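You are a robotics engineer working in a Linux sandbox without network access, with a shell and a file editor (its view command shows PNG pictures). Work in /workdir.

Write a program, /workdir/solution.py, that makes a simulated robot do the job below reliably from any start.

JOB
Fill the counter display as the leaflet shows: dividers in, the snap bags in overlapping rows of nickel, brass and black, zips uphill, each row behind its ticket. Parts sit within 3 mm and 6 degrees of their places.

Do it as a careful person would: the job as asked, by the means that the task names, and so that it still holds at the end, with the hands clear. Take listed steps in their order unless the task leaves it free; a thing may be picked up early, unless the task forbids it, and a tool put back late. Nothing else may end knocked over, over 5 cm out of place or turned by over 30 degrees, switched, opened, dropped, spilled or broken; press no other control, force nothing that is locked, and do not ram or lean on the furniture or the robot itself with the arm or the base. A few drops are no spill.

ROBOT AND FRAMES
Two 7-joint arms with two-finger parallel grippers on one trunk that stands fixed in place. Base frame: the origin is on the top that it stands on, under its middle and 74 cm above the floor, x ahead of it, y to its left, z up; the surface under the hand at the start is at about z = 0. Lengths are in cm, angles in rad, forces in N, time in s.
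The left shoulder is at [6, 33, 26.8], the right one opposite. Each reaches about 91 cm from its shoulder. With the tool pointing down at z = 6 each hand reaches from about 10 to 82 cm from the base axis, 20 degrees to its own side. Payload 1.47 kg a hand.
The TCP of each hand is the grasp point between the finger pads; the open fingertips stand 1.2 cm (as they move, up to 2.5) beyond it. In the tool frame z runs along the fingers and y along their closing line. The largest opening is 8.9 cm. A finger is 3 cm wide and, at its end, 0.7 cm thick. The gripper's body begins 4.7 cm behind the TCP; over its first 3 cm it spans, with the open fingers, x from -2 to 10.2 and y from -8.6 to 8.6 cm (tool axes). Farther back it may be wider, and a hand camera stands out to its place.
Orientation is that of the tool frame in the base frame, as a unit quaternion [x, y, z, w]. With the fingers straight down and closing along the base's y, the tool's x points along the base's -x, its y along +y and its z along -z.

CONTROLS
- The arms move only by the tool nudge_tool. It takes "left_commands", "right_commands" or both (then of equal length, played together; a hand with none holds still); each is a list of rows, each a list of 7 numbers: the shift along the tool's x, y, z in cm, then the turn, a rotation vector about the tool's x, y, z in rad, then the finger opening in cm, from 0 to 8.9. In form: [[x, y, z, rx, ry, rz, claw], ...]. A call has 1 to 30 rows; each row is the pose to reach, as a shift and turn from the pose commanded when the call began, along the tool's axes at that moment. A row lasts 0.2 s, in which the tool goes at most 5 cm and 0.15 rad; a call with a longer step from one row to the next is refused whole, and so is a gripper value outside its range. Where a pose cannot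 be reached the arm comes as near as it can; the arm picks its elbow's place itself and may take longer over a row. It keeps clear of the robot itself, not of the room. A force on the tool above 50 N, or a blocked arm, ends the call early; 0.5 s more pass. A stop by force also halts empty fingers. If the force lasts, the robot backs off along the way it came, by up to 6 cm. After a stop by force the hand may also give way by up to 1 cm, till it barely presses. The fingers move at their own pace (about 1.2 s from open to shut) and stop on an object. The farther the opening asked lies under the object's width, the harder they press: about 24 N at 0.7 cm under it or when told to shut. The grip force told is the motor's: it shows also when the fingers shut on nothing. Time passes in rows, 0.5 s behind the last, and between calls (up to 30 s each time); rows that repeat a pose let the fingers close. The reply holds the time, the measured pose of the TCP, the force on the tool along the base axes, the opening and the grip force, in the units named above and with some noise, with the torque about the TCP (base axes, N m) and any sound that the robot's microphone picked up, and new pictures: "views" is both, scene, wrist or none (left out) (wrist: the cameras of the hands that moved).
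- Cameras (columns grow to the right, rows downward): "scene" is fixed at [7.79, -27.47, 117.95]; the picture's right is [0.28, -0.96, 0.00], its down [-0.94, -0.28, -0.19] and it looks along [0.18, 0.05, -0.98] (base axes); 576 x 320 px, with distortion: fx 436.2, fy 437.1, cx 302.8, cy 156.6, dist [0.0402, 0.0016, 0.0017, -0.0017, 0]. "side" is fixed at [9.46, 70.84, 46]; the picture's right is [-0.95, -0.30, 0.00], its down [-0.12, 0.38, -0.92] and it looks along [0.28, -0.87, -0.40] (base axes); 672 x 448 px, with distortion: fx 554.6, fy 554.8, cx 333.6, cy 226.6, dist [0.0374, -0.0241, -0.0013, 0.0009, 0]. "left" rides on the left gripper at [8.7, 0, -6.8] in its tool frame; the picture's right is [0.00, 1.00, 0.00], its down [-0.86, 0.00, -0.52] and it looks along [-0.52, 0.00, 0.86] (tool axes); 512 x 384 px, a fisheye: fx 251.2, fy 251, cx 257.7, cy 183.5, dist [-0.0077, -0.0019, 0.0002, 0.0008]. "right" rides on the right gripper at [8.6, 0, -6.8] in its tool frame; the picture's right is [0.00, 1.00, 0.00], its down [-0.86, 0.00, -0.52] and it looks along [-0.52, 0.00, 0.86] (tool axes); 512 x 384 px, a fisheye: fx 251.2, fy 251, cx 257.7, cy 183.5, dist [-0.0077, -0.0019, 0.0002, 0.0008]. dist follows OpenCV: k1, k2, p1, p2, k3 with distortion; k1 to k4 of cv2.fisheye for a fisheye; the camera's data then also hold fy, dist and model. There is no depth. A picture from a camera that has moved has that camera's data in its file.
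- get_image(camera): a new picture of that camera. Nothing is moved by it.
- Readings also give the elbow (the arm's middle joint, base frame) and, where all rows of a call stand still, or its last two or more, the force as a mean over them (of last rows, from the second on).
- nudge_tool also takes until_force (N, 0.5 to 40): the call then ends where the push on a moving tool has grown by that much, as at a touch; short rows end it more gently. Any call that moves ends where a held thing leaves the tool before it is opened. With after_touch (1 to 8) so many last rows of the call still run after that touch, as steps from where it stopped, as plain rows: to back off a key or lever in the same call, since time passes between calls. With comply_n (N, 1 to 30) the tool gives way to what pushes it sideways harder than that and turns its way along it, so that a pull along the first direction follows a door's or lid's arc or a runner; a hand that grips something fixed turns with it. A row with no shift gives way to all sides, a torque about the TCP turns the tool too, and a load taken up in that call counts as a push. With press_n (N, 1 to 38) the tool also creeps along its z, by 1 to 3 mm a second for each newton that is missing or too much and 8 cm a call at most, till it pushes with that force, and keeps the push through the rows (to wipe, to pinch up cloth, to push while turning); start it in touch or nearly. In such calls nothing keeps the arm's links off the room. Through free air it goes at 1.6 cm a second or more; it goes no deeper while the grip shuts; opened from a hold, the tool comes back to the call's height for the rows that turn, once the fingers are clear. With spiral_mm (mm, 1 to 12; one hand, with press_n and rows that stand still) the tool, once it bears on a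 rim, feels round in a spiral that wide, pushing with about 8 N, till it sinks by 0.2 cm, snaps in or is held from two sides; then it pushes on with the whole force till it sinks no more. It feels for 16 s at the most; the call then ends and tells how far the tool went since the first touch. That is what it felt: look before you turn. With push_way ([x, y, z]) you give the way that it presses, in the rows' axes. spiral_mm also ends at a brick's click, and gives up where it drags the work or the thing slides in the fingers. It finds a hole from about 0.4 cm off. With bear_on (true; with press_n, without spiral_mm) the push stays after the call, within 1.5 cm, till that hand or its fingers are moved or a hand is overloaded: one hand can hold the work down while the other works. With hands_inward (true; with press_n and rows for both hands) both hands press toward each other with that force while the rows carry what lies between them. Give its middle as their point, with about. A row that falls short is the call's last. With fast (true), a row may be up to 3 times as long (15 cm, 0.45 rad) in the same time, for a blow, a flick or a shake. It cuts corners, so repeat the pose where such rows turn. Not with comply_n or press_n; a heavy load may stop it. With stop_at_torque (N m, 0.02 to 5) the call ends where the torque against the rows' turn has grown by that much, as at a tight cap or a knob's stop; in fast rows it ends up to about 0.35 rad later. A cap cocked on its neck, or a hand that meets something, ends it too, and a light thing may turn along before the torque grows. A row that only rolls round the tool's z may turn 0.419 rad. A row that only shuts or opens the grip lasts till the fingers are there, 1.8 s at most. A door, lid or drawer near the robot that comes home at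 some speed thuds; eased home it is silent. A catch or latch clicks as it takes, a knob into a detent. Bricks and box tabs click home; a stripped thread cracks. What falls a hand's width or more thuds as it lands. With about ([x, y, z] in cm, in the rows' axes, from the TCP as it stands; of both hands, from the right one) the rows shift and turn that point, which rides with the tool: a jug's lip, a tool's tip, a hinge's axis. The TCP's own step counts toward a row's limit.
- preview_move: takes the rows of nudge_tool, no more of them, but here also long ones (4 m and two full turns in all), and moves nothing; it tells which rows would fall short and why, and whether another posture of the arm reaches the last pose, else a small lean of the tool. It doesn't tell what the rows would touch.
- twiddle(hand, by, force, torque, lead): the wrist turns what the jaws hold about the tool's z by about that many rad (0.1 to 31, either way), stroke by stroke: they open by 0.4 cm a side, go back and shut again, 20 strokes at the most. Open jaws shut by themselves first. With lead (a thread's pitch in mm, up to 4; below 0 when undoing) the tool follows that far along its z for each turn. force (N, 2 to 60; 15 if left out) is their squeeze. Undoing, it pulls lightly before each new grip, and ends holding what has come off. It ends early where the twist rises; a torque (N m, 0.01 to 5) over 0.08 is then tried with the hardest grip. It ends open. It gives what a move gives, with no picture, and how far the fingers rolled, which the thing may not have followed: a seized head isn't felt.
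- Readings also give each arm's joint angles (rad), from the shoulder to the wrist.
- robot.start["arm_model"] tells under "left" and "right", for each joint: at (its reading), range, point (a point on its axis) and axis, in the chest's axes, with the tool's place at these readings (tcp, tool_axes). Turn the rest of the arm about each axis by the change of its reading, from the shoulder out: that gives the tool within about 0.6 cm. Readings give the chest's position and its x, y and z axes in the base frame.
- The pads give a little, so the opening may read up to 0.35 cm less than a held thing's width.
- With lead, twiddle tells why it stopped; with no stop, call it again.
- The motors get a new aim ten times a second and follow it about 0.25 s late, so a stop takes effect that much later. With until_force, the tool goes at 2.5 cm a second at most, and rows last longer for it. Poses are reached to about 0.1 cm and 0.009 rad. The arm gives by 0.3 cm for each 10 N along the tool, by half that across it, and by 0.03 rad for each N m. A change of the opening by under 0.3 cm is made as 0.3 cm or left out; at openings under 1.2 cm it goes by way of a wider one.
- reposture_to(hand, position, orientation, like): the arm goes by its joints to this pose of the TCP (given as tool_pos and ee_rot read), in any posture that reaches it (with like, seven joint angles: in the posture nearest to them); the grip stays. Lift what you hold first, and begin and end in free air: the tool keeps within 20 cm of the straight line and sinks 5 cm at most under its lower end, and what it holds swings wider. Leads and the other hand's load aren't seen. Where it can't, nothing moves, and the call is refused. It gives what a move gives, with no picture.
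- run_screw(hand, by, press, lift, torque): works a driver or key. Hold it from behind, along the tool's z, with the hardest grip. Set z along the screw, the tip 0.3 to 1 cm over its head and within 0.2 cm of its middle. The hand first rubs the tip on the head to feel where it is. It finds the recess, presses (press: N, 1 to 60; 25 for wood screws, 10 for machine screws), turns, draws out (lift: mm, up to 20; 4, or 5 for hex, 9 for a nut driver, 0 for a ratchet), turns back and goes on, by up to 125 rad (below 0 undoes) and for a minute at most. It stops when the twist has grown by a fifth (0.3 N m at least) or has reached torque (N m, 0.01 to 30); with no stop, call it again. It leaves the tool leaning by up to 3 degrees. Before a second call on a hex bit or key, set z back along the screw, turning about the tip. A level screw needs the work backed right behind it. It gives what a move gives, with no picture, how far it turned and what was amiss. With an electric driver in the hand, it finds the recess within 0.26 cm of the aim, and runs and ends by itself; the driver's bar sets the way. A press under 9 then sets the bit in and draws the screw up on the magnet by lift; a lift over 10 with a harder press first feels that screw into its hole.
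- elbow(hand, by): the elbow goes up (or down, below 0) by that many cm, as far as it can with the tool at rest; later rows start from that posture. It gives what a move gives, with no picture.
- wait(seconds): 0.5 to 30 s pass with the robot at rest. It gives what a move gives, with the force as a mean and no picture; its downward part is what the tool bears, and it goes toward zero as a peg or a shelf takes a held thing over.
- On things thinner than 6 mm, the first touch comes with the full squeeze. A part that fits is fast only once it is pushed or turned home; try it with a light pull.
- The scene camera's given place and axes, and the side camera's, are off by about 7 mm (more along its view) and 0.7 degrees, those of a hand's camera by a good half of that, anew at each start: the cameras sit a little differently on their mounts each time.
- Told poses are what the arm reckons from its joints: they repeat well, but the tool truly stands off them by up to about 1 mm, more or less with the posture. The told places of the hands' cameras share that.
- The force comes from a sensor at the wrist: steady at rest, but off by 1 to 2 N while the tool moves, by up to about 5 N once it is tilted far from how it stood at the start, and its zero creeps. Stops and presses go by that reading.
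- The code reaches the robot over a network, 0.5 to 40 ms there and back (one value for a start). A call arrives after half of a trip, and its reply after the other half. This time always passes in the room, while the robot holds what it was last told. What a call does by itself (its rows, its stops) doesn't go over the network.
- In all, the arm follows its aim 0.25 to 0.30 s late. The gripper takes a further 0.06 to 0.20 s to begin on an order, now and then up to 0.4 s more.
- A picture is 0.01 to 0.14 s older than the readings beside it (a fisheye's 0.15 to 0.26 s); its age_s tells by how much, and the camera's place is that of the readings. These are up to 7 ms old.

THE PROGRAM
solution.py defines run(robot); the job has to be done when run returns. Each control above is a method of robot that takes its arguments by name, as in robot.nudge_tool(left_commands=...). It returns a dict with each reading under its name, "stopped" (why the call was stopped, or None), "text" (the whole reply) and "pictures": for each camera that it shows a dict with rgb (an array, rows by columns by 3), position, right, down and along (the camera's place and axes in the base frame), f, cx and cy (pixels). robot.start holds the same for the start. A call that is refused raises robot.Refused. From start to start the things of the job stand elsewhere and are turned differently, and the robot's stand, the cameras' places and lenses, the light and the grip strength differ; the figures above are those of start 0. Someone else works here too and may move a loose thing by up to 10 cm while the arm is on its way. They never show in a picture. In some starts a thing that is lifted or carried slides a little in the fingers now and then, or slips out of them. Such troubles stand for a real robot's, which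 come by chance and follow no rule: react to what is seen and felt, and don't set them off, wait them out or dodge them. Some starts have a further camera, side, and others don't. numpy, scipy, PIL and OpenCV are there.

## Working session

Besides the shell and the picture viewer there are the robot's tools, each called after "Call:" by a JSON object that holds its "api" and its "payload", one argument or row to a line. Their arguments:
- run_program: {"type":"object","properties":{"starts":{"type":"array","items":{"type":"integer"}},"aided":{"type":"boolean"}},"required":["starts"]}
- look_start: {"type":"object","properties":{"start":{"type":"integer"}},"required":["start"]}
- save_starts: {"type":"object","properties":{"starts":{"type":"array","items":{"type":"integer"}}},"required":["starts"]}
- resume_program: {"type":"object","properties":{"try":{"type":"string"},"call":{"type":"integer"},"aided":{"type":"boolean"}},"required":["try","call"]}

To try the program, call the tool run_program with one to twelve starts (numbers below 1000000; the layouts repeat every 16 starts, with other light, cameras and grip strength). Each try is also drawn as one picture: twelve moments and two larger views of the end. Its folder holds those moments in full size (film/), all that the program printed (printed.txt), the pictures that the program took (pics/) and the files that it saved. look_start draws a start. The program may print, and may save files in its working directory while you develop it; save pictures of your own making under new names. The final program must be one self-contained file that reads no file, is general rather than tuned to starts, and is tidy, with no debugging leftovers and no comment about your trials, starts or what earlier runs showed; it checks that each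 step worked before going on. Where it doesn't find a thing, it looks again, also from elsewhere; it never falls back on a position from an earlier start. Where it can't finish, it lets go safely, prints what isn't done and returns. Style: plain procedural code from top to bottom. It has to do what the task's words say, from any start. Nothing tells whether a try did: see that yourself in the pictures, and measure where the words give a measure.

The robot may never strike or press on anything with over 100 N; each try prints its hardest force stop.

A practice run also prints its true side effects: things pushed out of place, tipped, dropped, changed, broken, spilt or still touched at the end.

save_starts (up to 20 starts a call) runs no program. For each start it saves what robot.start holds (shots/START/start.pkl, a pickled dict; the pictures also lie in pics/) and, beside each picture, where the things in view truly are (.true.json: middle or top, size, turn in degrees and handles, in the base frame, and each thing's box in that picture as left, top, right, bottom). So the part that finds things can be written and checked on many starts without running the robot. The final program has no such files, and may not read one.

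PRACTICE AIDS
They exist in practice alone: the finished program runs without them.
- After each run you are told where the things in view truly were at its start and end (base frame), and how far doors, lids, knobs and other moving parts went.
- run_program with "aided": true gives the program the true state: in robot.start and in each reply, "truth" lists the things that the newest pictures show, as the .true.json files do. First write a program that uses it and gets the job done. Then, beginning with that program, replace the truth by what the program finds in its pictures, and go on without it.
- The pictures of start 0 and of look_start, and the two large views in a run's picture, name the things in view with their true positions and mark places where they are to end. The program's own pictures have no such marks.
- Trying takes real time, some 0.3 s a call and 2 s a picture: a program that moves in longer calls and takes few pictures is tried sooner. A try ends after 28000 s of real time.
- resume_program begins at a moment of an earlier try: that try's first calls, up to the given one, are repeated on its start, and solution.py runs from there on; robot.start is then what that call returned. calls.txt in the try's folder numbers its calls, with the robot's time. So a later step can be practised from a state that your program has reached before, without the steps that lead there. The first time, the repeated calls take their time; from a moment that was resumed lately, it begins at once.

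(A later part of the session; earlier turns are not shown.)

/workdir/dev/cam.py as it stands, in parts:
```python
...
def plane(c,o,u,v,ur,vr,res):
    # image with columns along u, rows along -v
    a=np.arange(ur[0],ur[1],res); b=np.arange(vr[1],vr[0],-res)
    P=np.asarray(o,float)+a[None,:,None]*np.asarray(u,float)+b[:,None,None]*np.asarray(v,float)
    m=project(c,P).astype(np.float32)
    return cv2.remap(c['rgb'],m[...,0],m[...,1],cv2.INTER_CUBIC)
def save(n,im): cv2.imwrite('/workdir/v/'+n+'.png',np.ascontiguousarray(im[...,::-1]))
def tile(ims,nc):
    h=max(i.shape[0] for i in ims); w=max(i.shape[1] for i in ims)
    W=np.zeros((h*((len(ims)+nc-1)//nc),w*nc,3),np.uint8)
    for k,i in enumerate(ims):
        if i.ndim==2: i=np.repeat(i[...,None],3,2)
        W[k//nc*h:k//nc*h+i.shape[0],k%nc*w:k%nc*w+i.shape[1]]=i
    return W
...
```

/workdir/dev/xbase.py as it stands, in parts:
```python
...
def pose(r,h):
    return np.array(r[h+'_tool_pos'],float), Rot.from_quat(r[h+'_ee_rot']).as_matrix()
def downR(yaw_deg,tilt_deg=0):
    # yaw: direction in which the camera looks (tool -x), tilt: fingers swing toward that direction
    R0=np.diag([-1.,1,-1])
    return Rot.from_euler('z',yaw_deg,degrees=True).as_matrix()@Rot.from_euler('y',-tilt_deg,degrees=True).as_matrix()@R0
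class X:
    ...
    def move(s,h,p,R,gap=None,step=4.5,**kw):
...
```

View /workdir/v/a.png

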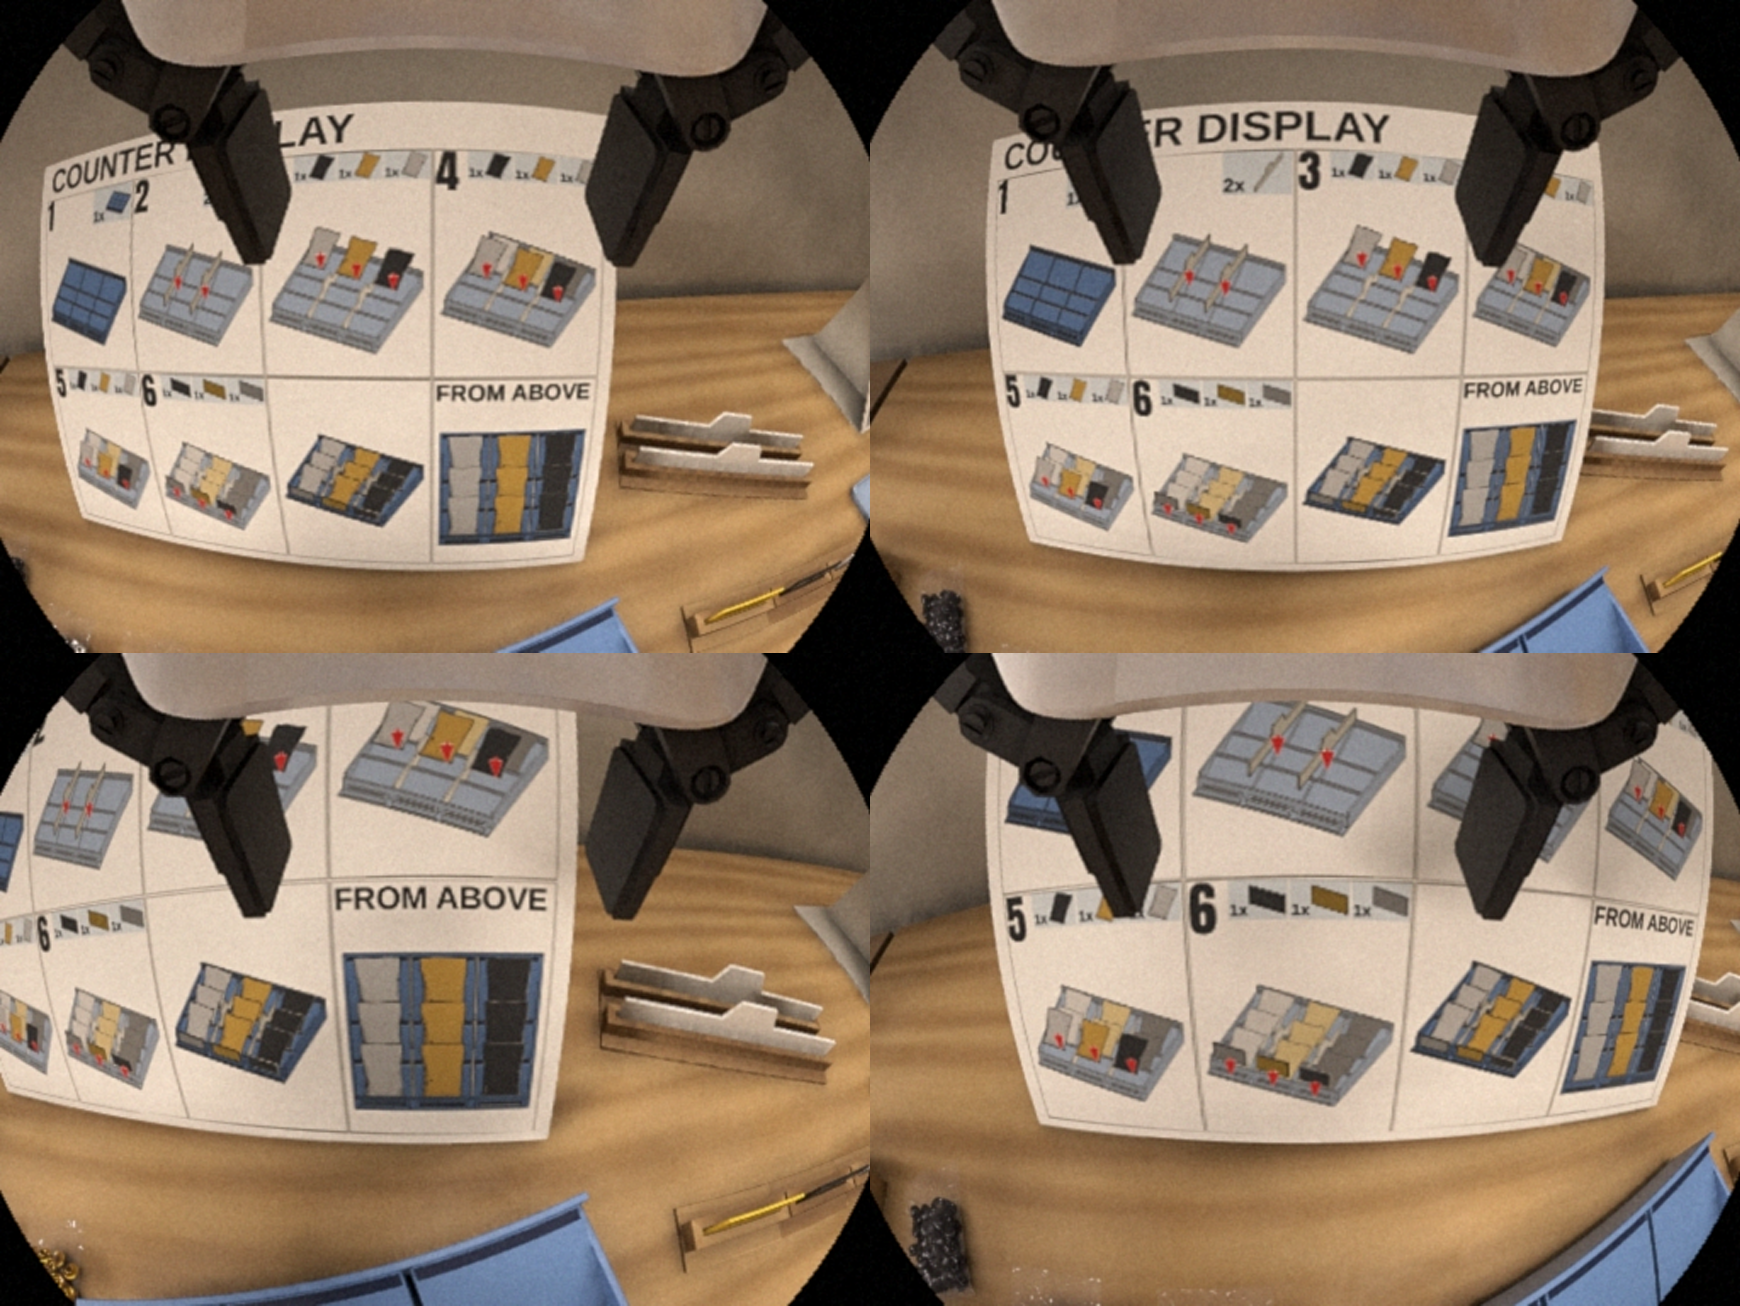

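View /workdir/v/b.png

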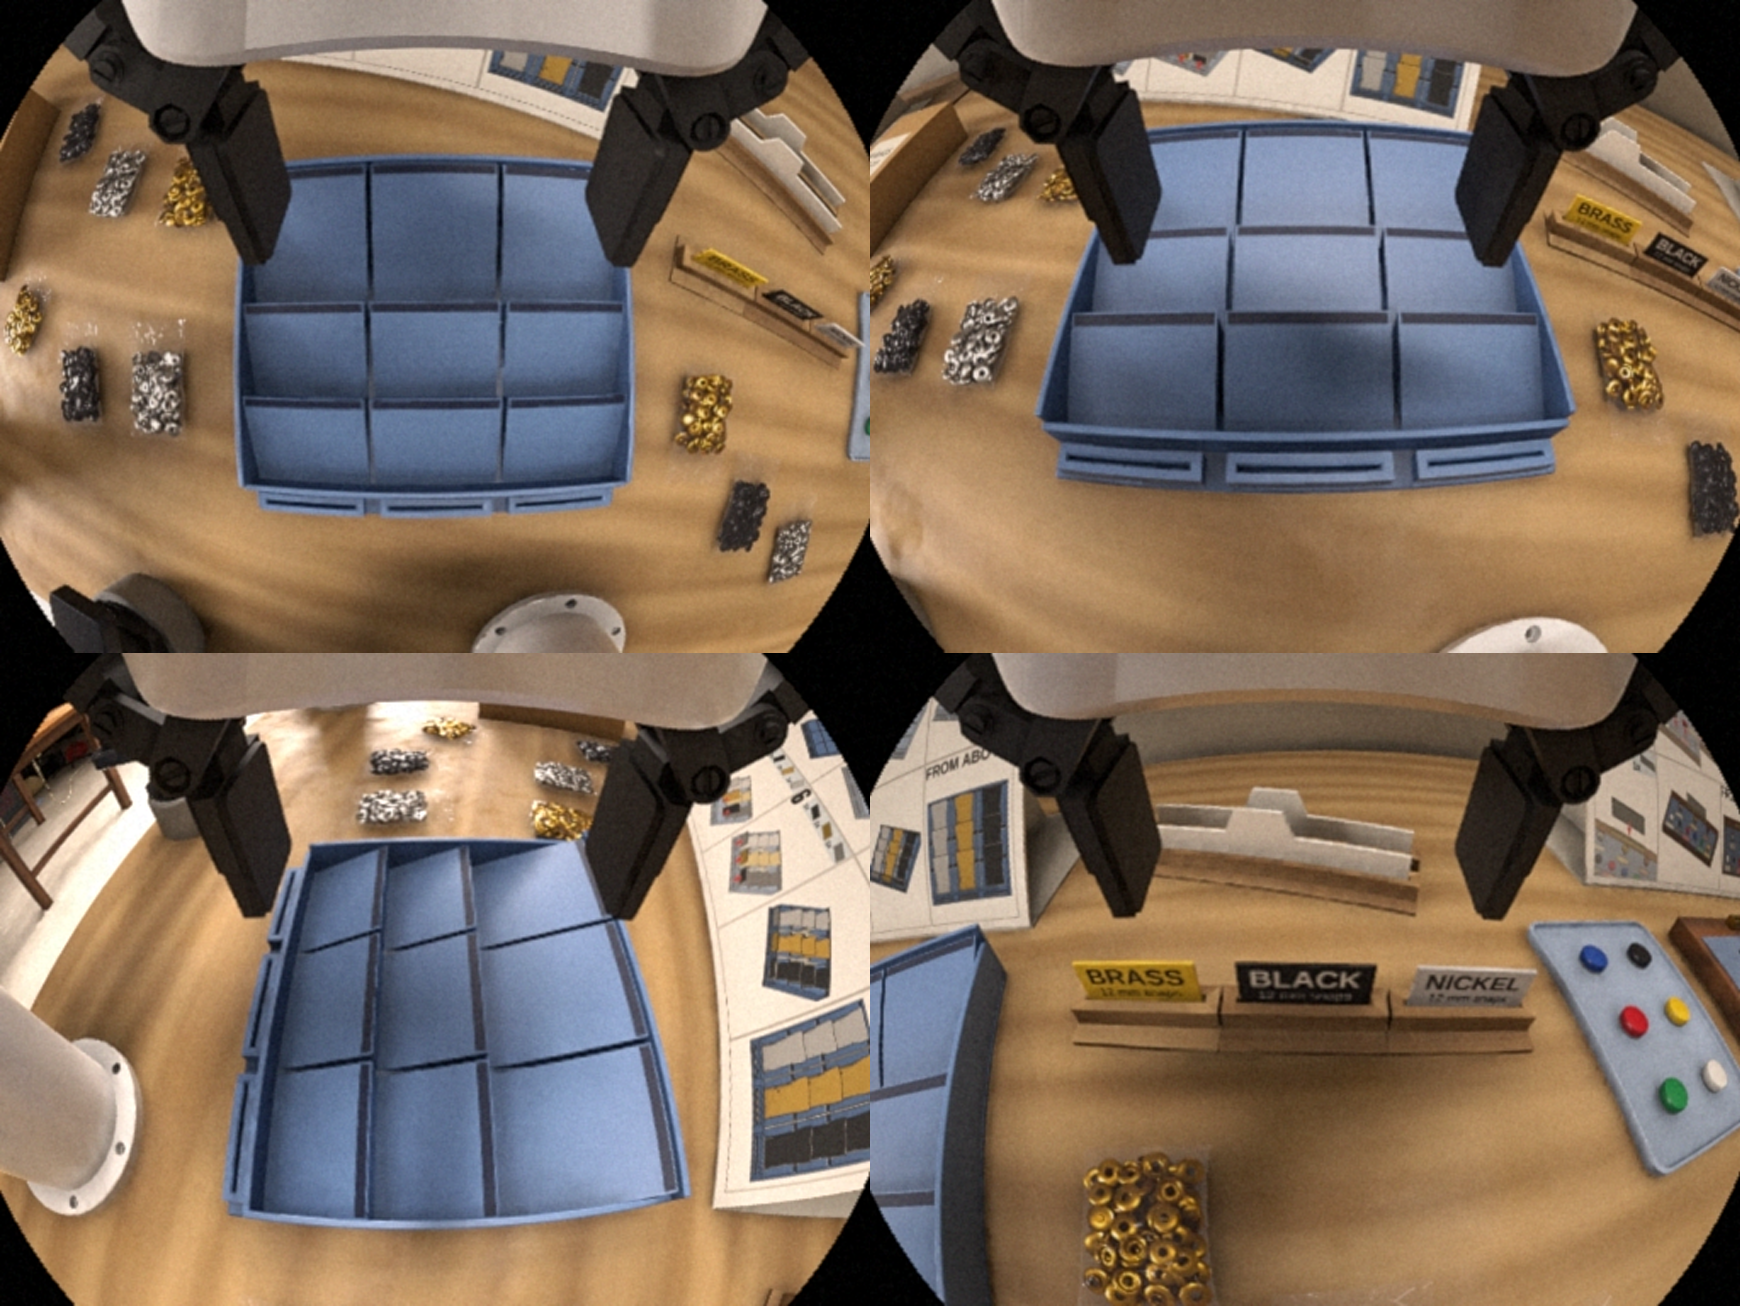

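View /workdir/v/c.png

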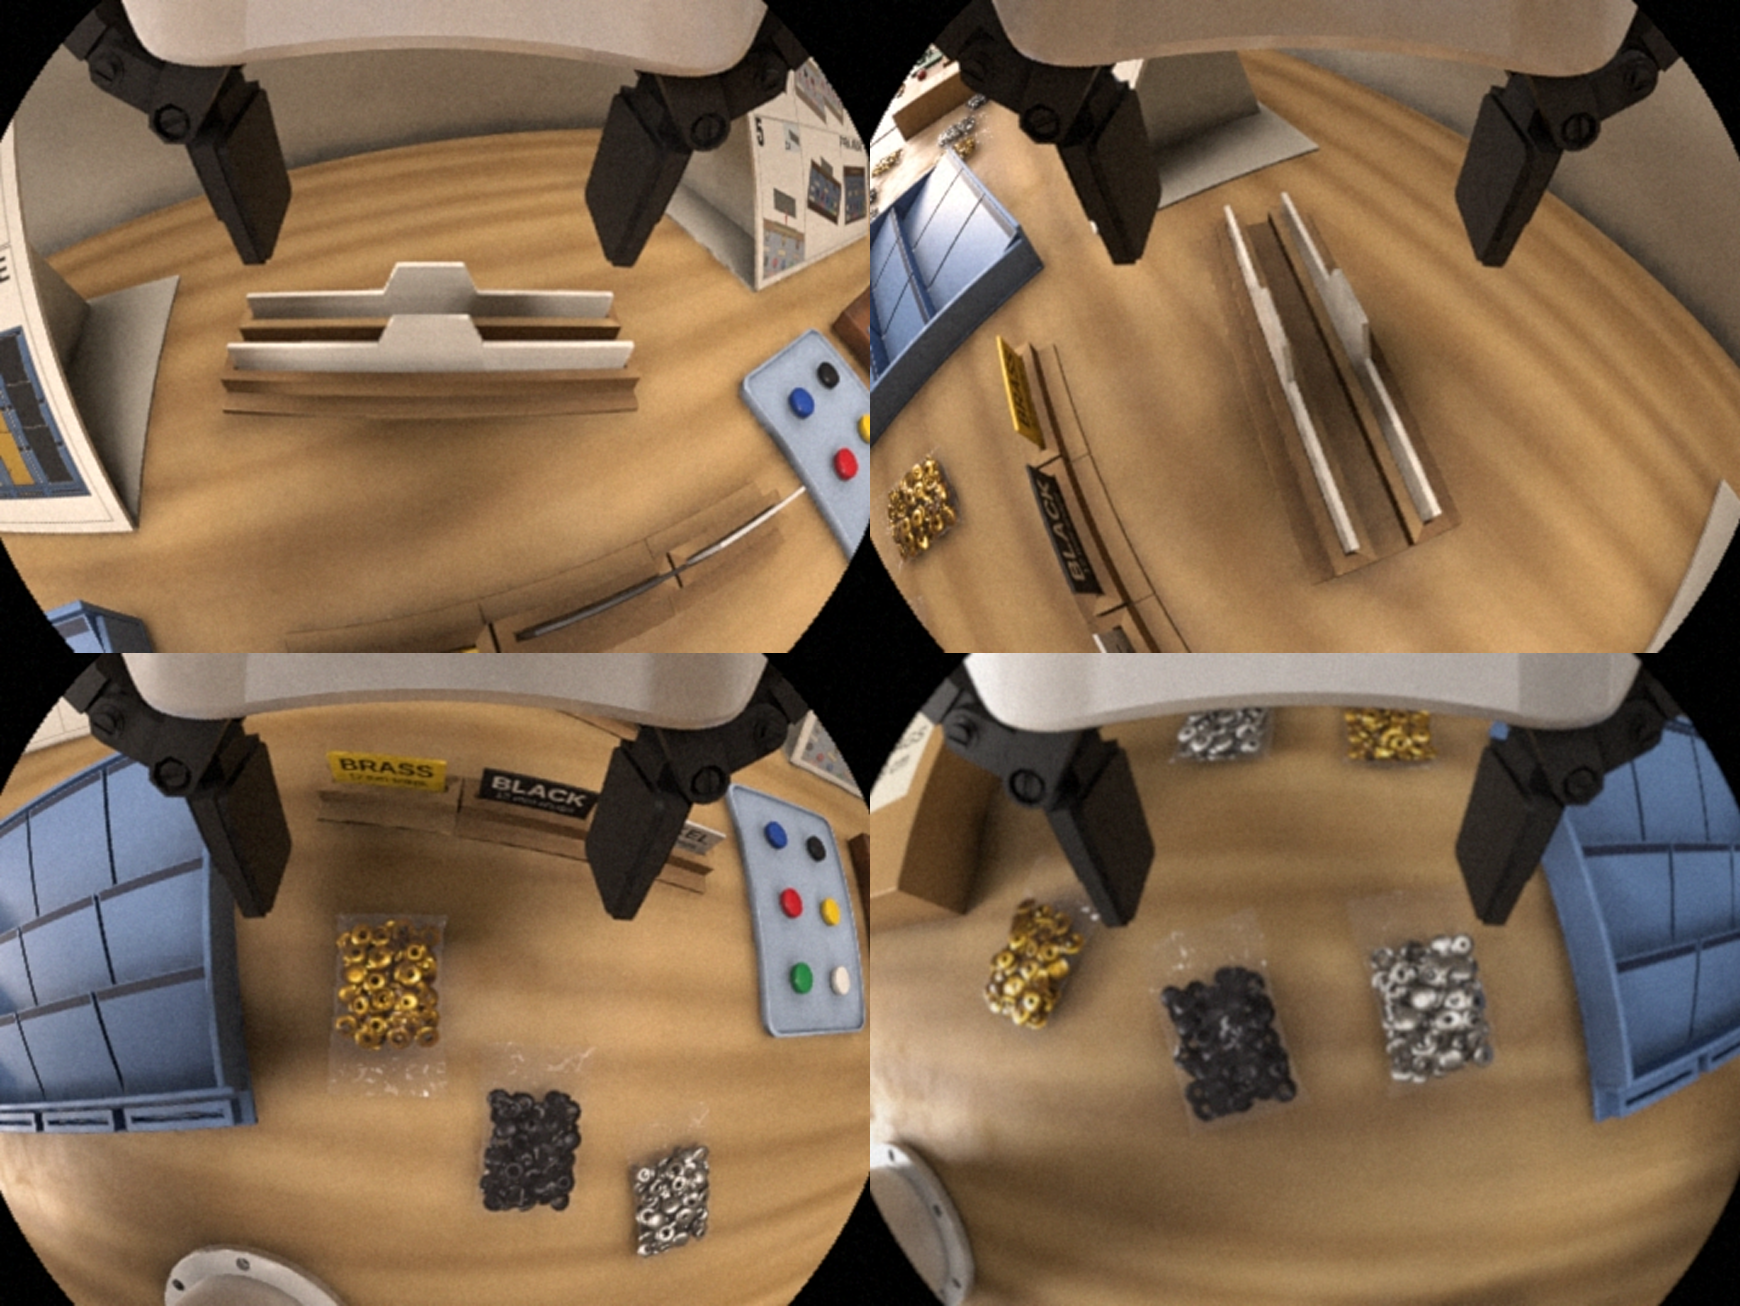

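View /workdir/runs/003_start0/film.png

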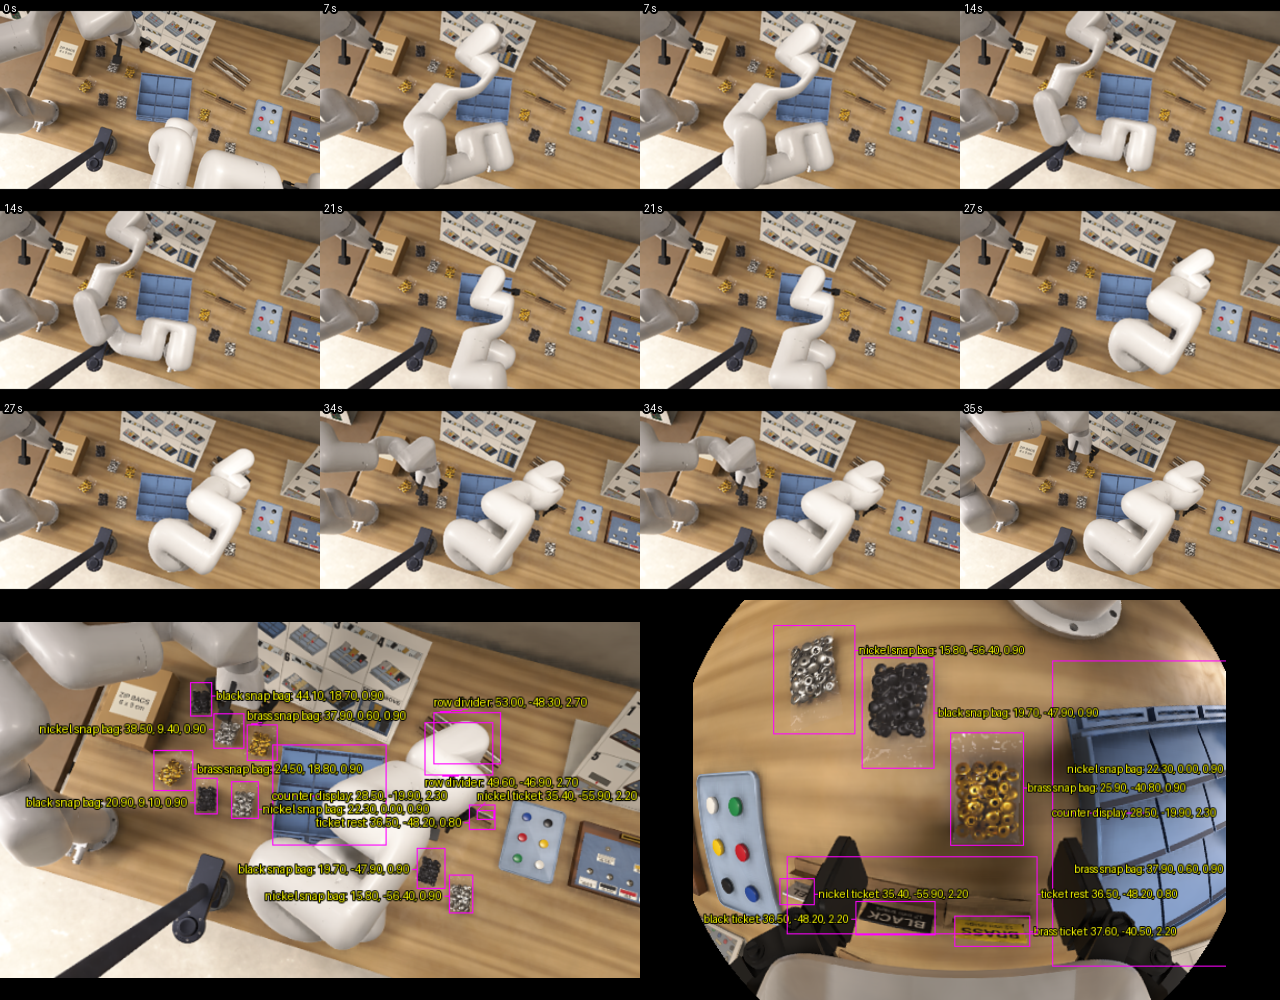

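```bash
cd /workdir
cd dev; python3 -c "
import pickle
L=pickle.load(open('../runs/003_start0/log.pkl','rb'))
print(L[5][2]['truth'])
print({k:v for k,v in L[5][2]['pictures']['right'].items() if k!='rgb'})
" | cut -c1-900
```

```text
[{'name': 'counter display', 'centre': [28.5, -19.9, 2.3], 'size': [25.0, 22.7, 4.6], 'yaw': -80.0, 'tilt': 0, 'foot_top_z': [0.0, 4.6]}, {'name': 'nickel snap bag', 'centre': [22.3, 0.0, 0.9], 'size': [5.1, 8.8, 1.7], 'yaw': -80.0, 'tilt': 1, 'foot_top_z': [-0.1, 1.8]}, {'name': 'nickel snap bag', 'centre': [38.5, 9.4, 0.9], 'size': [5.1, 8.8, 1.7], 'yaw': -94.0, 'tilt': 1, 'foot_top_z': [-0.1, 1.8]}, {'name': 'nickel snap bag', 'centre': [15.8, -56.4, 0.9], 'size': [5.1, 8.8, 1.7], 'yaw': -79.0, 'tilt': 1, 'foot_top_z': [-0.1, 1.8]}, {'name': 'brass snap bag', 'centre': [24.5, 18.8, 0.9], 'size': [5.1, 8.8, 1.7], 'yaw': -117.0, 'tilt': 1, 'foot_top_z': [-0.1, 1.8]}, {'name': 'brass snap bag', 'centre': [37.9, 0.6, 0.9], 'size': [5.1, 8.8, 1.7], 'yaw': -91.0, 'tilt': 1, 'foot_top_z': [-0.1, 1.8]}, {'name': 'brass snap bag', 'centre': [25.9, -40.8, 0.9], 'size': [5.1, 8.8, 1.7], 'yaw': 9
{'position': array([ 27.11, -20.2 ,  27.78]), 'right': array([-0.1697,  0.9855,  0.0018]), 'down': array([0.9839, 0.1693, 0.0566]), 'along': array([ 0.0555,  0.0114, -0.9984]), 'f': 251.2, 'cx': 257.7, 'cy': 183.5, 'fy': 251.0, 'dist': array([-0.0077, -0.0019,  0.0002,  0.0008]), 'model': 'fisheye', 'age_s': 0.234}
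```

```bash
cd /workdir/dev; cat >> cam.py <<'E'
def ray(c,px):
    px=np.asarray(px,float)
    x=(px[...,0]-c['cx'])/c['f']; y=(px[...,1]-c['cy'])/c['fy']; k=c['dist']
    rd=np.hypot(x,y)+1e-12; th=rd.copy()
    for _ in range(6):
        t2=th*th; th=rd/(1+t2*(k[0]+t2*(k[1]+t2*(k[2]+t2*k[3]))))
    q=np.stack([np.sin(th)*x/rd,np.sin(th)*y/rd,np.cos(th)],-1)
    return q@np.stack([c['right'],c['down'],c['along']])
def grid(im,ur,vr,res,step=1.0,col=(255,255,0)):
    im=np.ascontiguousarray(im).copy()
    for a in np.arange(np.ceil(ur[0]/step)*step,ur[1],step):
        x=int(round((a-ur[0])/res)); cv2.line(im,(x,0),(x,8),col,1); cv2.putText(im,'%g'%a,(x-8,22),0,0.4,col,1)
        for b in np.arange(np.ceil(vr[0]/step)*step,vr[1],step):
            y=int(round((vr[1]-b)/res)); cv2.circle(im,(x,y),1,(255,0,0),-1)
    for b in np.arange(np.ceil(vr[0]/step)*step,vr[1],step):
        y=int(round((vr[1]-b)/res)); cv2.line(im,(0,y),(8,y),col,1); cv2.putText(im,'%g'%b,(10,y+4),0,0.4,col,1)
    return im
def frame(yaw):
    a=np.radians(yaw); return np.array([np.cos(a),np.sin(a),0]),np.array([-np.sin(a),np.cos(a),0]),np.array([0,0,1.])
E
python3 -c "
from cam import *
import pickle
L=pickle.load(open('../runs/003_start0/log.pkl','rb'))
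C=[r['pictures'][h] for t,h,r in L]
u,v,w=frame(-80); o=np.array([28.5,-19.9,0])
ims=[]
g=lambda im:(255*(im/255.)**0.75).astype(np.uint8)
for x in (-4,4):
    ims.append(grid(g(plane(C[7],o+x*u,v,w,(-13,13),(-1,6),0.017)),(-13,13),(-1,6),0.017))
ims.append(grid(g(plane(C[7],o-12.2*u,v,w,(-13,13),(-1,6),0.017)),(-13,13),(-1,6),0.017))
save('a',tile(ims,1))
save('b',grid(g(plane(C[5],o+3.3*w,u,v,(-14,14),(-13,13),0.022)),(-14,14),(-13,13),0.022))
"
```

```text
(no output)
```

View /workdir/v/a.png

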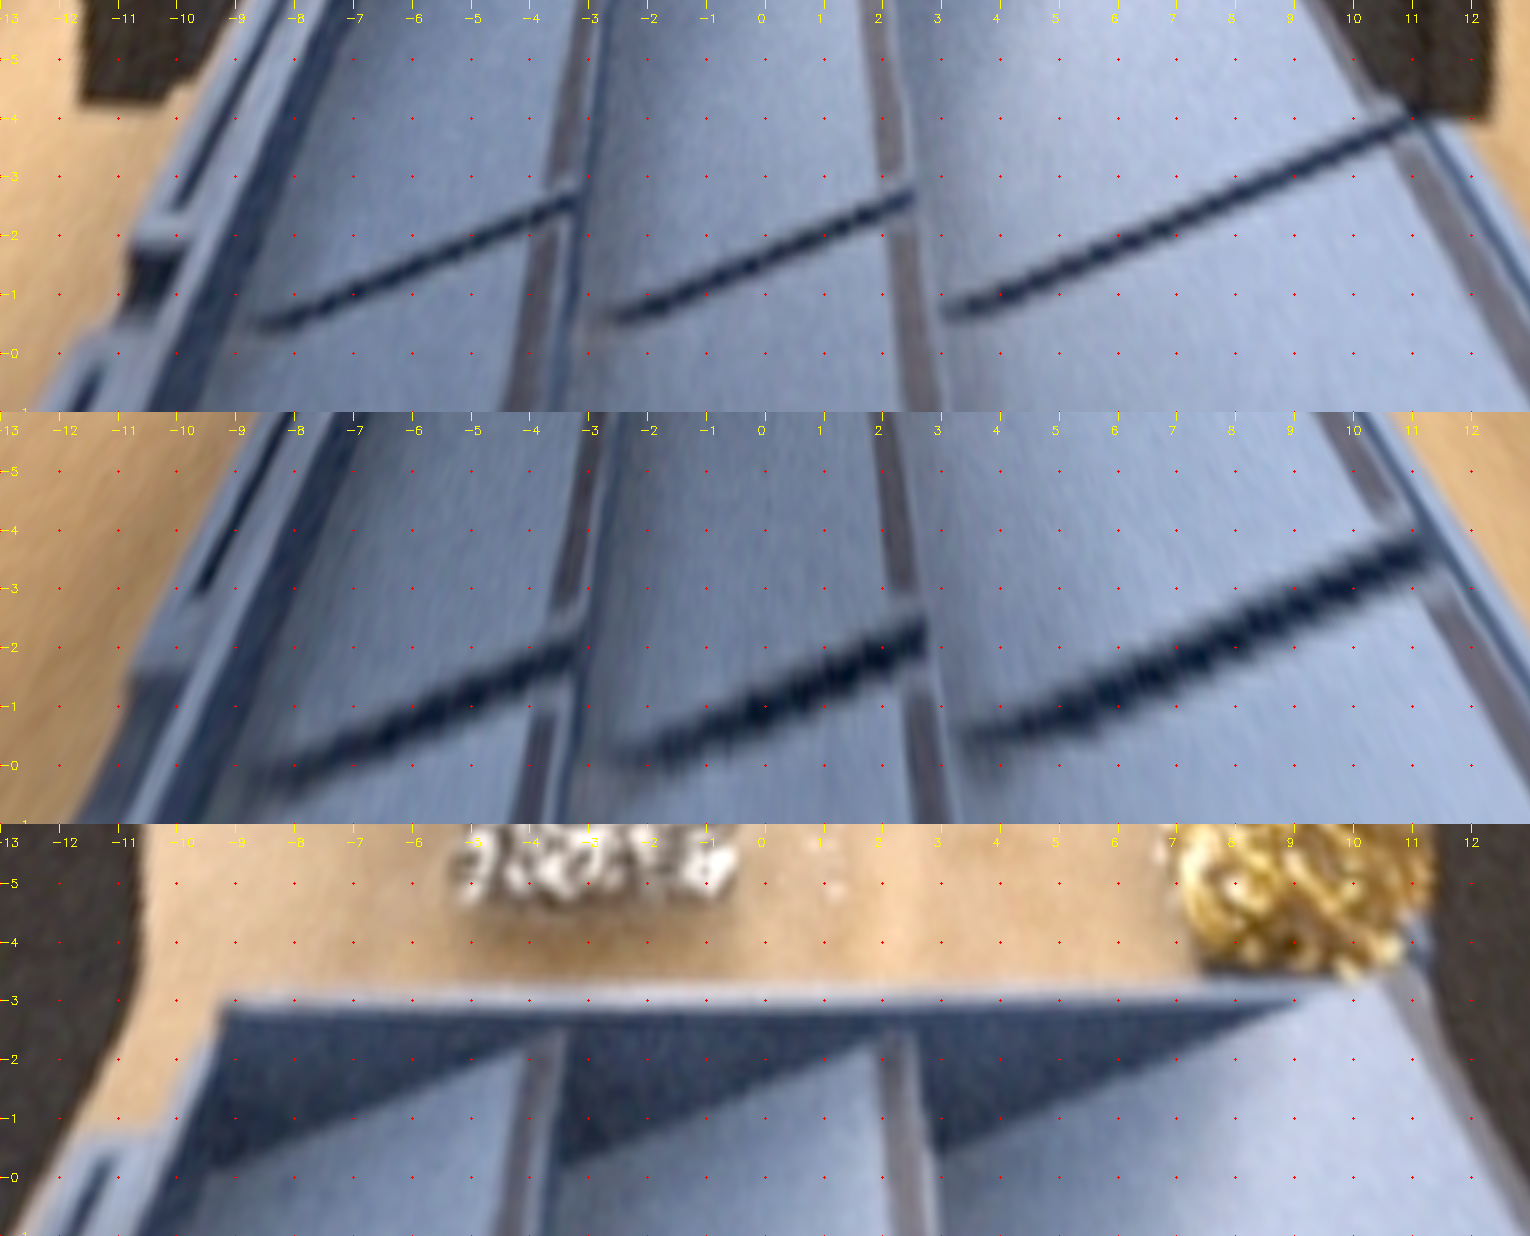

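View /workdir/v/b.png

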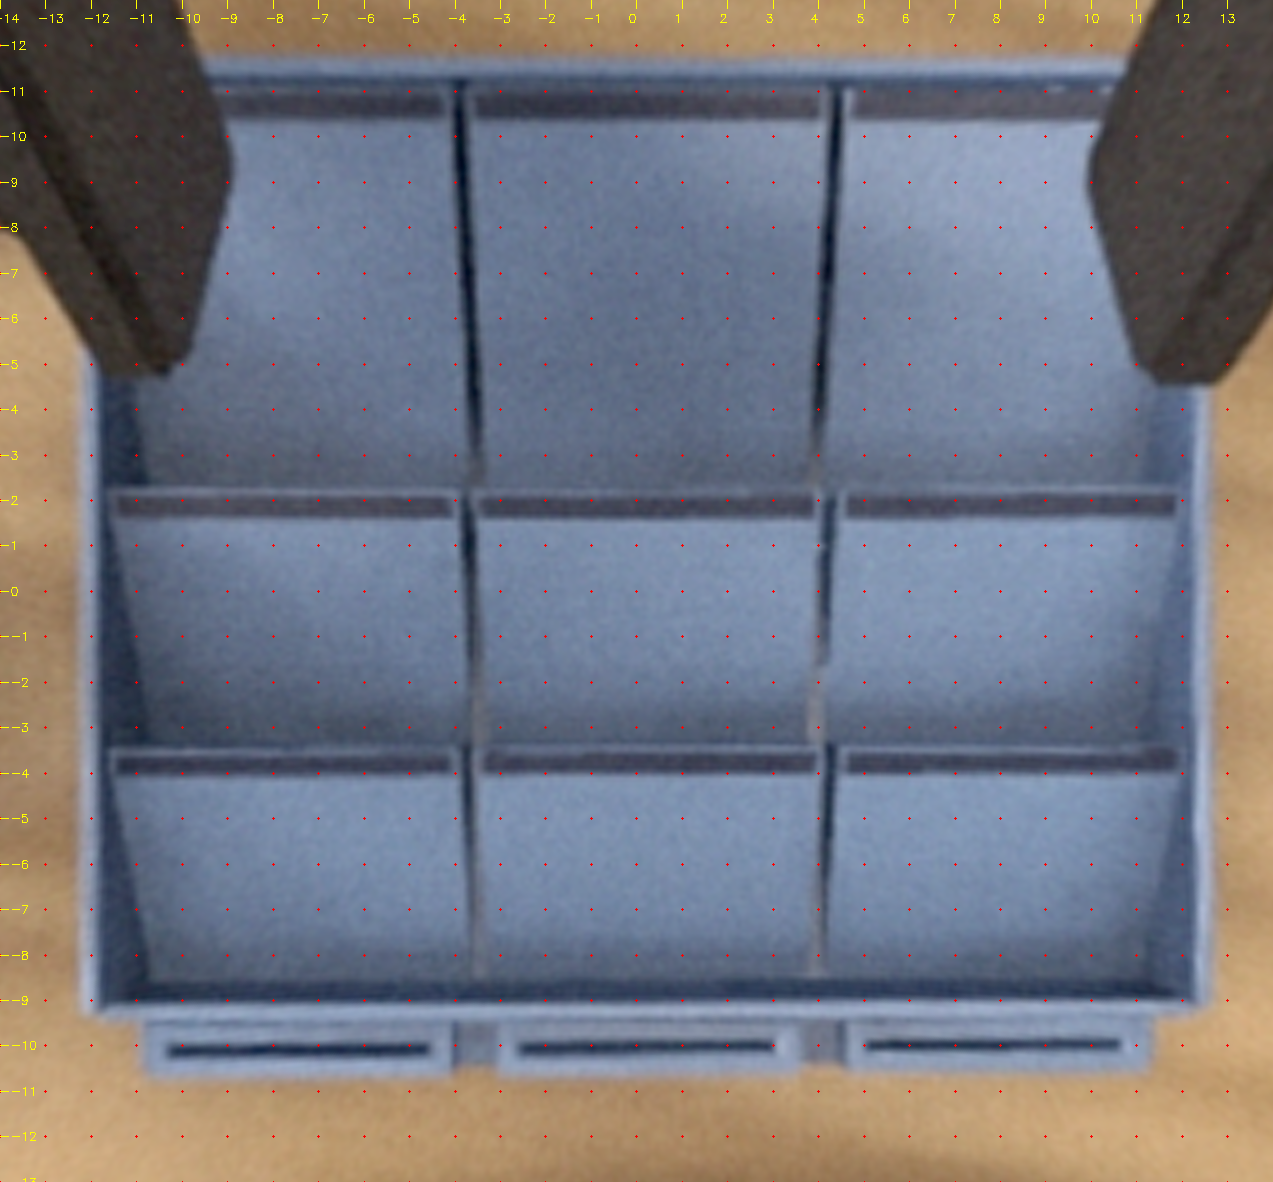

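```bash
cd /workdir/dev; cat > kin.py <<'E'
def rotm(axis, angle):
    x, y, z = axis
    K = np.array([[0, -z, y], [z, 0, -x], [-y, x, 0]])
    return np.eye(3) + np.sin(angle) * K + (1 - np.cos(angle)) * K @ K
def mkarm(start, h):
    m = start['arm_model'][h]
    C = np.array(start['chest axes'], float).T; o = np.array(start['chest position'], float)
    ax = np.array(m['axis']) @ C.T
    return dict(at=np.array(m['at']), lim=np.array(m['range']), pt=np.array(m['point']) @ C.T + o, ax=ax/np.linalg.norm(ax,axis=1)[:,None],
                tcp=C @ m['tcp'] + o, R=Rot.from_matrix(C @ np.array(m['tool_axes']).T).as_matrix())
def fk(a, q):
    R = np.eye(3); t = np.zeros(3); P = np.zeros((7, 3)); A = np.zeros((7, 3))
    for i in range(7):
        P[i] = R @ a['pt'][i] + t; A[i] = R @ a['ax'][i]
        R = R @ rotm(a['ax'][i], q[i] - a['at'][i]); t = P[i] - R @ a['pt'][i]
    return R @ a['tcp'] + t, R @ a['R'], P, A
def ik(a, p, R, q3=0.0):
    q = np.array([0, 0, q3, 2.0, 0, 1.2, 0]); s = a['pt'][0]
    t = fk(a, q)[0]; w = p - 20*R[:, 2]
    q[0] = (np.arctan2(w[1]-s[1], w[0]-s[0]) - np.arctan2(t[1]-s[1], t[0]-s[0])) * np.sign(a['ax'][0][2])
    q[0] = (q[0]+np.pi) % (2*np.pi) - np.pi
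    R1 = fk(a, q)[1]; D = R1.T @ R
    sg = np.sign(a['ax'][6] @ a['R'][:, 2])
    q[6] = sg*np.arctan2(D[1, 0]-D[0, 1], D[0, 0]+D[1, 1])
    free = [0, 1, 3, 4, 5, 6]
    for it in range(40):
        t, R1, P, A = fk(a, q)
        e = np.r_[(p-t)/30, Rot.from_matrix(R @ R1.T).as_rotvec()]
        if np.abs(e).max() < 2e-4:
            q[6] = (q[6]+np.pi) % (2*np.pi) - np.pi
            return q
        J = np.r_[np.cross(A, t-P).T/30, A.T][:, free]
        d = np.linalg.solve(J.T@J + 1e-4*np.eye(6), J.T@e)
        q[free] += d * min(1, 0.4/np.abs(d).max())
    return None
E
cat >> xbase.py <<'E'
    def rep(s,h,p,R):
        import time
        a=mkarm(s.robot.start,h); q=ik(a,np.array(p,float),R)
        if q is None or abs(q[6])>3.0 or q[3]>3.1: print('noik',p,q); return False
        t=time.time(); t0=s.r['time_s']
        try: s.r=s.robot.reposture_to(hand=h,position=[float(v) for v in p],orientation=Rot.from_matrix(R).as_quat().tolist(),like=q.tolist())
        except s.robot.Refused as e: print('refused',p,np.round(q,2),e); return False
        p1,R1=pose(s.r,h)
        print(h,'rep dt %.1f real %.1f'%(s.r['time_s']-t0,time.time()-t),np.round(p,1),'err',np.round(p1-p,2),np.round(Rot.from_matrix(R1@R.T).as_rotvec(),3),'dq',np.round(s.r[h+'_joint angles']-q,2),'q',np.round(q,1),s.r['stopped'] or '')
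        return True
    def view(s,h,target,dist,yaw,tilt,tag):
        R=downR(yaw,tilt)
        c=np.array(target,float)-dist*R@np.array([-0.516,0,0.857])
        if s.rep(h,c-R@np.array([8.6,0,-6.8]),R):
            r=s.robot.get_image(camera=h); r['pose']=pose(s.r,h); r['gap']=s.r[h+'_finger_gap']
            s.log.append((tag,h,r)); pickle.dump(s.log,open('log.pkl','wb'))
E
cat > e2.py <<'E'
def run(robot):
    x=X(robot)
    T={}
    for t in robot.start['truth']: T.setdefault(t['name'],[]).append(t)
    x.move('left',[30,30,33],downR(0))
    d=T['counter display'][0]; c=np.array(d['centre']); a=np.radians(d['yaw'])
    u=np.array([np.cos(a),np.sin(a),0]); v=np.array([-u[1],u[0],0]); y0=d['yaw']+90
    for yaw,tilt,dist,off in [(-30,-25,27,(0,0)),(-90,-25,27,(0,0)),(-90,0,25,(0,0)),(-90,0,20,(0,-7)),(-90,0,20,(0,5)),(-135,0,25,(0,0)),(-180,-25,27,(0,0)),(-180,0,25,(0,0)),(-180,-10,19,(-4.1,-4)),(-180,-10,19,(4.1,-4)),(-180,-10,19,(4.1,4)),(135,0,25,(0,0)),(90,-25,27,(0,0)),(90,0,20,(0,-7)),(90,0,20,(0,5)),(45,0,25,(0,0)),(0,-25,27,(0,0)),(0,-20,19,(-4,-8)),(0,-20,19,(4,-8)),(0,0,20,(4,-8)),(0,-20,19,(4,5))]:
        x.view('right',c+off[0]*u+off[1]*v,dist,y0+yaw,tilt,'disp')
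    d=T['row divider'][0]; c=np.array(d['centre'])
    for yaw,tilt in [(-20,10),(-90,-20),(-135,0),(180,10),(90,-20),(45,0)]:
        x.view('right',c,22,d['yaw']+yaw,tilt,'div')
    d=T['black ticket'][0]; c=np.array(d['centre'])
    for yaw,tilt in [(30,0),(90,-20),(180,10),(-90,-20),(-60,0)]:
        x.view('right',c,21,d['yaw']+90+yaw,tilt,'tick')
E
cat xbase.py kin.py e2.py > ../solution.py
```

```text
(no output)
```

Call:
{"api": "run_program", "payload": {
  "starts": [8],
  "aided": true
}}

```text
start 8: the program ran to its end; ended at 67 s after 65 calls; force stops 0; side effects: none; picture: runs/004_start8/film.png
truly, at the start (base frame, cm): counter display middle [36.7, -20.9, 2.3], turned -91.0 degrees; nickel snap bag middle [18.3, -1.3, 0.9], turned -85.0 degrees; nickel snap bag middle [40.8, 8.6, 0.9], turned -74.0 degrees; nickel snap bag middle [18.6, -57.1, 0.9], turned -85.0 degrees; brass snap bag middle [14.1, 18.1, 0.9], turned -65.0 degrees; brass snap bag middle [37.5, -2.7, 0.9], turned -85.0 degrees; brass snap bag middle [17.8, -30.7, 0.9], turned -91.0 degrees; black snap bag middle [25.5, 10.3, 0.9], turned -96.0 degrees; black snap bag middle [43.3, 19.3, 0.9], turned -114.0 degrees; black snap bag middle [24.4, -48.3, 0.9], turned -117.0 degrees; row divider middle [43.3, -49.6, 2.7], turned -23.0 degrees; row divider middle [46.7, -51.0, 2.7], turned -23.0 degrees; nickel ticket middle [33.5, -55.8, 2.2], turned -90.0 degrees; brass ticket middle [33.5, -40.2, 2.2], turned -90.0 degrees; black ticket middle [33.5, -48.0, 2.2], turned -90.0 degrees; divider rest middle [45.0, -50.3, 0.8], turned -113.0 degrees
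truly, at the end (base frame, cm): counter display middle [36.7, -20.9, 2.3], turned -91.0 degrees; nickel snap bag middle [18.3, -1.3, 0.9], turned -85.0 degrees; nickel snap bag middle [40.8, 8.6, 0.9], turned -74.0 degrees; nickel snap bag middle [18.6, -57.1, 0.9], turned -85.0 degrees; brass snap bag middle [14.1, 18.1, 0.9], turned -65.0 degrees; brass snap bag middle [37.5, -2.7, 0.9], turned -85.0 degrees; brass snap bag middle [17.8, -30.7, 0.9], turned -91.0 degrees; black snap bag middle [25.5, 10.3, 0.9], turned -96.0 degrees; black snap bag middle [43.3, 19.3, 0.9], turned -114.0 degrees; black snap bag middle [24.4, -48.3, 0.9], turned -117.0 degrees; row divider middle [43.3, -49.6, 2.7], turned -23.0 degrees; row divider middle [46.7, -51.0, 2.7], turned -23.0 degrees; nickel ticket middle [33.5, -55.8, 2.2], turned -90.0 degrees; brass ticket middle [33.5, -40.2, 2.2], turned -90.0 degrees; black ticket middle [33.5, -48.0, 2.2], turned -90.0 degrees; ticket rest middle [33.5, -48.0, 0.8], turned -90.0 degrees
2.8] 
right rep dt 1.0 real 1.1 [ 30.7 -24.8  11.6] err [-0.02 -0.06 -0.03] [0.003 0.003 0.001] dq [ 0.    0.   -0.   -0.    0.    0.   -0.01] q [ 0.2 -0.3  0.   2.6  0.1  1.1 -2.9] 
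right rep dt 1.4 real 1.6 [ 26.9 -24.7  12.6] err [-0.02  0.01 -0.04] [ 0.     0.004 -0.003] dq [ 0.02  0.   -0.03 -0.   -0.02  0.    0.02] q [ 0.4 -0.8  0.   3.   0.   1.  -2.7] 
right rep dt 2.0 real 2.5 [ 43.7 -25.   11.6] err [ 0.05  0.02 -0.02] [-0.002  0.001 -0.005] dq [ 0.04  0.   -0.04 -0.    0.01 -0.    0.  ] q [ 0.2  0.1  0.   2.2  0.1  1.2 -3. ] 
right rep dt 1.4 real 1.5 [ 39.8 -46.3  14.1] err [-0.02  0.    0.01] [0.007 0.002 0.003] dq [ 0.04  0.   -0.04 -0.   -0.01  0.01  0.01] q [-0.3 -0.3  0.   2.7 -0.1  0.6 -2.7] 
right rep dt 1.4 real 1.7 [ 42.7 -51.   15. ] err [ 0.   -0.02 -0.03] [ 0.003  0.002 -0.006] dq [ 0.07  0.   -0.07  0.   -0.   -0.    0.01] q [-0.6 -0.   0.   2.3  0.4  1.  -2. ] 
right rep dt 2.3 real 2.1 [ 45.9 -48.6  14.8] err [ 0.01 -0.03  0.05] [ 0.    -0.002 -0.002] dq [-0.07 -0.    0.07  0.    0.    0.   -0.  ] q [-0.4 -0.   0.   2.3  0.   0.8 -0.8] 
right rep dt 1.6 real 1.7 [ 47.7 -51.5  14.1] err [-0.   -0.03  0.02] [ 0.002 -0.003 -0.003] dq [-0.02 -0.    0.02  0.   -0.   -0.    0.  ] q [-0.4  0.2  0.   2.  -0.   1.1 -0. ] 
right rep dt 3.0 real 2.9 [ 43.9 -48.2  15. ] err [-0.    0.04 -0.01] [ 0.     0.003 -0.002] dq [-0.02  0.    0.02 -0.   -0.    0.    0.  ] q [-0.2 -0.   0.   2.3 -0.4  1.   2. ] 
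right rep dt 1.3 real 1.5 [ 40.7 -50.6  14.8] err [ 0.01 -0.01 -0.03] [0.004 0.001 0.   ] dq [ 0.  0. -0. -0.  0.  0. -0.] q [-0.5 -0.2  0.   2.5  0.   0.8  2.3] 
right rep dt 1.9 real 2.5 [ 31.6 -49.1  13.4] err [-0.02 -0.   -0.06] [ 0.002 -0.001  0.003] dq [-0.    0.    0.    0.    0.01 -0.   -0.01] q [-0.6 -0.4  0.   2.8  0.   0.8  2.1] 
right rep dt 1.3 real 1.7 [ 33.5 -46.3  13.5] err [0.02 0.04 0.06] [-0.001  0.     0.   ] dq [-0.02  0.    0.02 -0.    0.01 -0.   -0.01] q [-0.3 -0.5  0.   2.8 -0.5  0.8  1.7] 
right rep dt 3.8 real 4.6 [ 37.6 -48.   12.8] err [-0.04  0.   -0.05] [-0.002 -0.     0.002] dq [ 0.06  0.   -0.06  0.   -0.01 -0.    0.01] q [-0.4 -0.1  0.   2.5 -0.1  1.  -0.4] 
right rep dt 3.2 real 3.4 [ 33.5 -49.7  13.5] err [-0.04 -0.06  0.01] [-0.001 -0.001 -0.002] dq [ 0.08 -0.   -0.09  0.   -0.01 -0.01  0.01] q [-0.7 -0.2  0.   2.5  0.3  1.1 -2.5] 
right rep dt 1.1 real 1.5 [ 32.4 -46.1  13.4] err [-0.05  0.   -0.05] [-0.005 -0.001 -0.   ] dq [ 0.01 -0.   -0.01  0.01 -0.01 -0.01  0.01] q [-0.5 -0.5  0.   2.8  0.   0.8 -2.6]
```

```bash
cd /workdir/dev; grep -c rep ../runs/004_start8/printed.txt; grep -v ' rep ' ../runs/004_start8/printed.txt | cut -c1-250; python3 -c "
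from cam import *
import pickle
L=pickle.load(open('../runs/004_start8/log.pkl','rb'))
ims=[r['pictures'][h]['rgb'][::-1,::-1] for t,h,r in L]
print([t for t,h,r in L])
save('a',tile([ims[i] for i in (0,2,3,4,7,8,10,13,17,19,22,25)],4))
"
```

```text
32
left t 3.0 to [30 30 33] err [ 0.07 -0.02 -0.02] rot [ 0.    -0.002  0.   ] F [-0.4, 0.1, 0.0] gap 8.88 0.1 q [0.536, -0.855, -0.25, 2.405, -0.188, 1.574, -2.773] 
['disp', 'disp', 'disp', 'disp', 'disp', 'disp', 'disp', 'disp', 'disp', 'disp', 'disp', 'disp', 'disp', 'disp', 'disp', 'disp', 'disp', 'disp', 'disp', 'disp', 'disp', 'div', 'div', 'div', 'div', 'div', 'div', 'tick', 'tick', 'tick', 'tick', 'tick']
```

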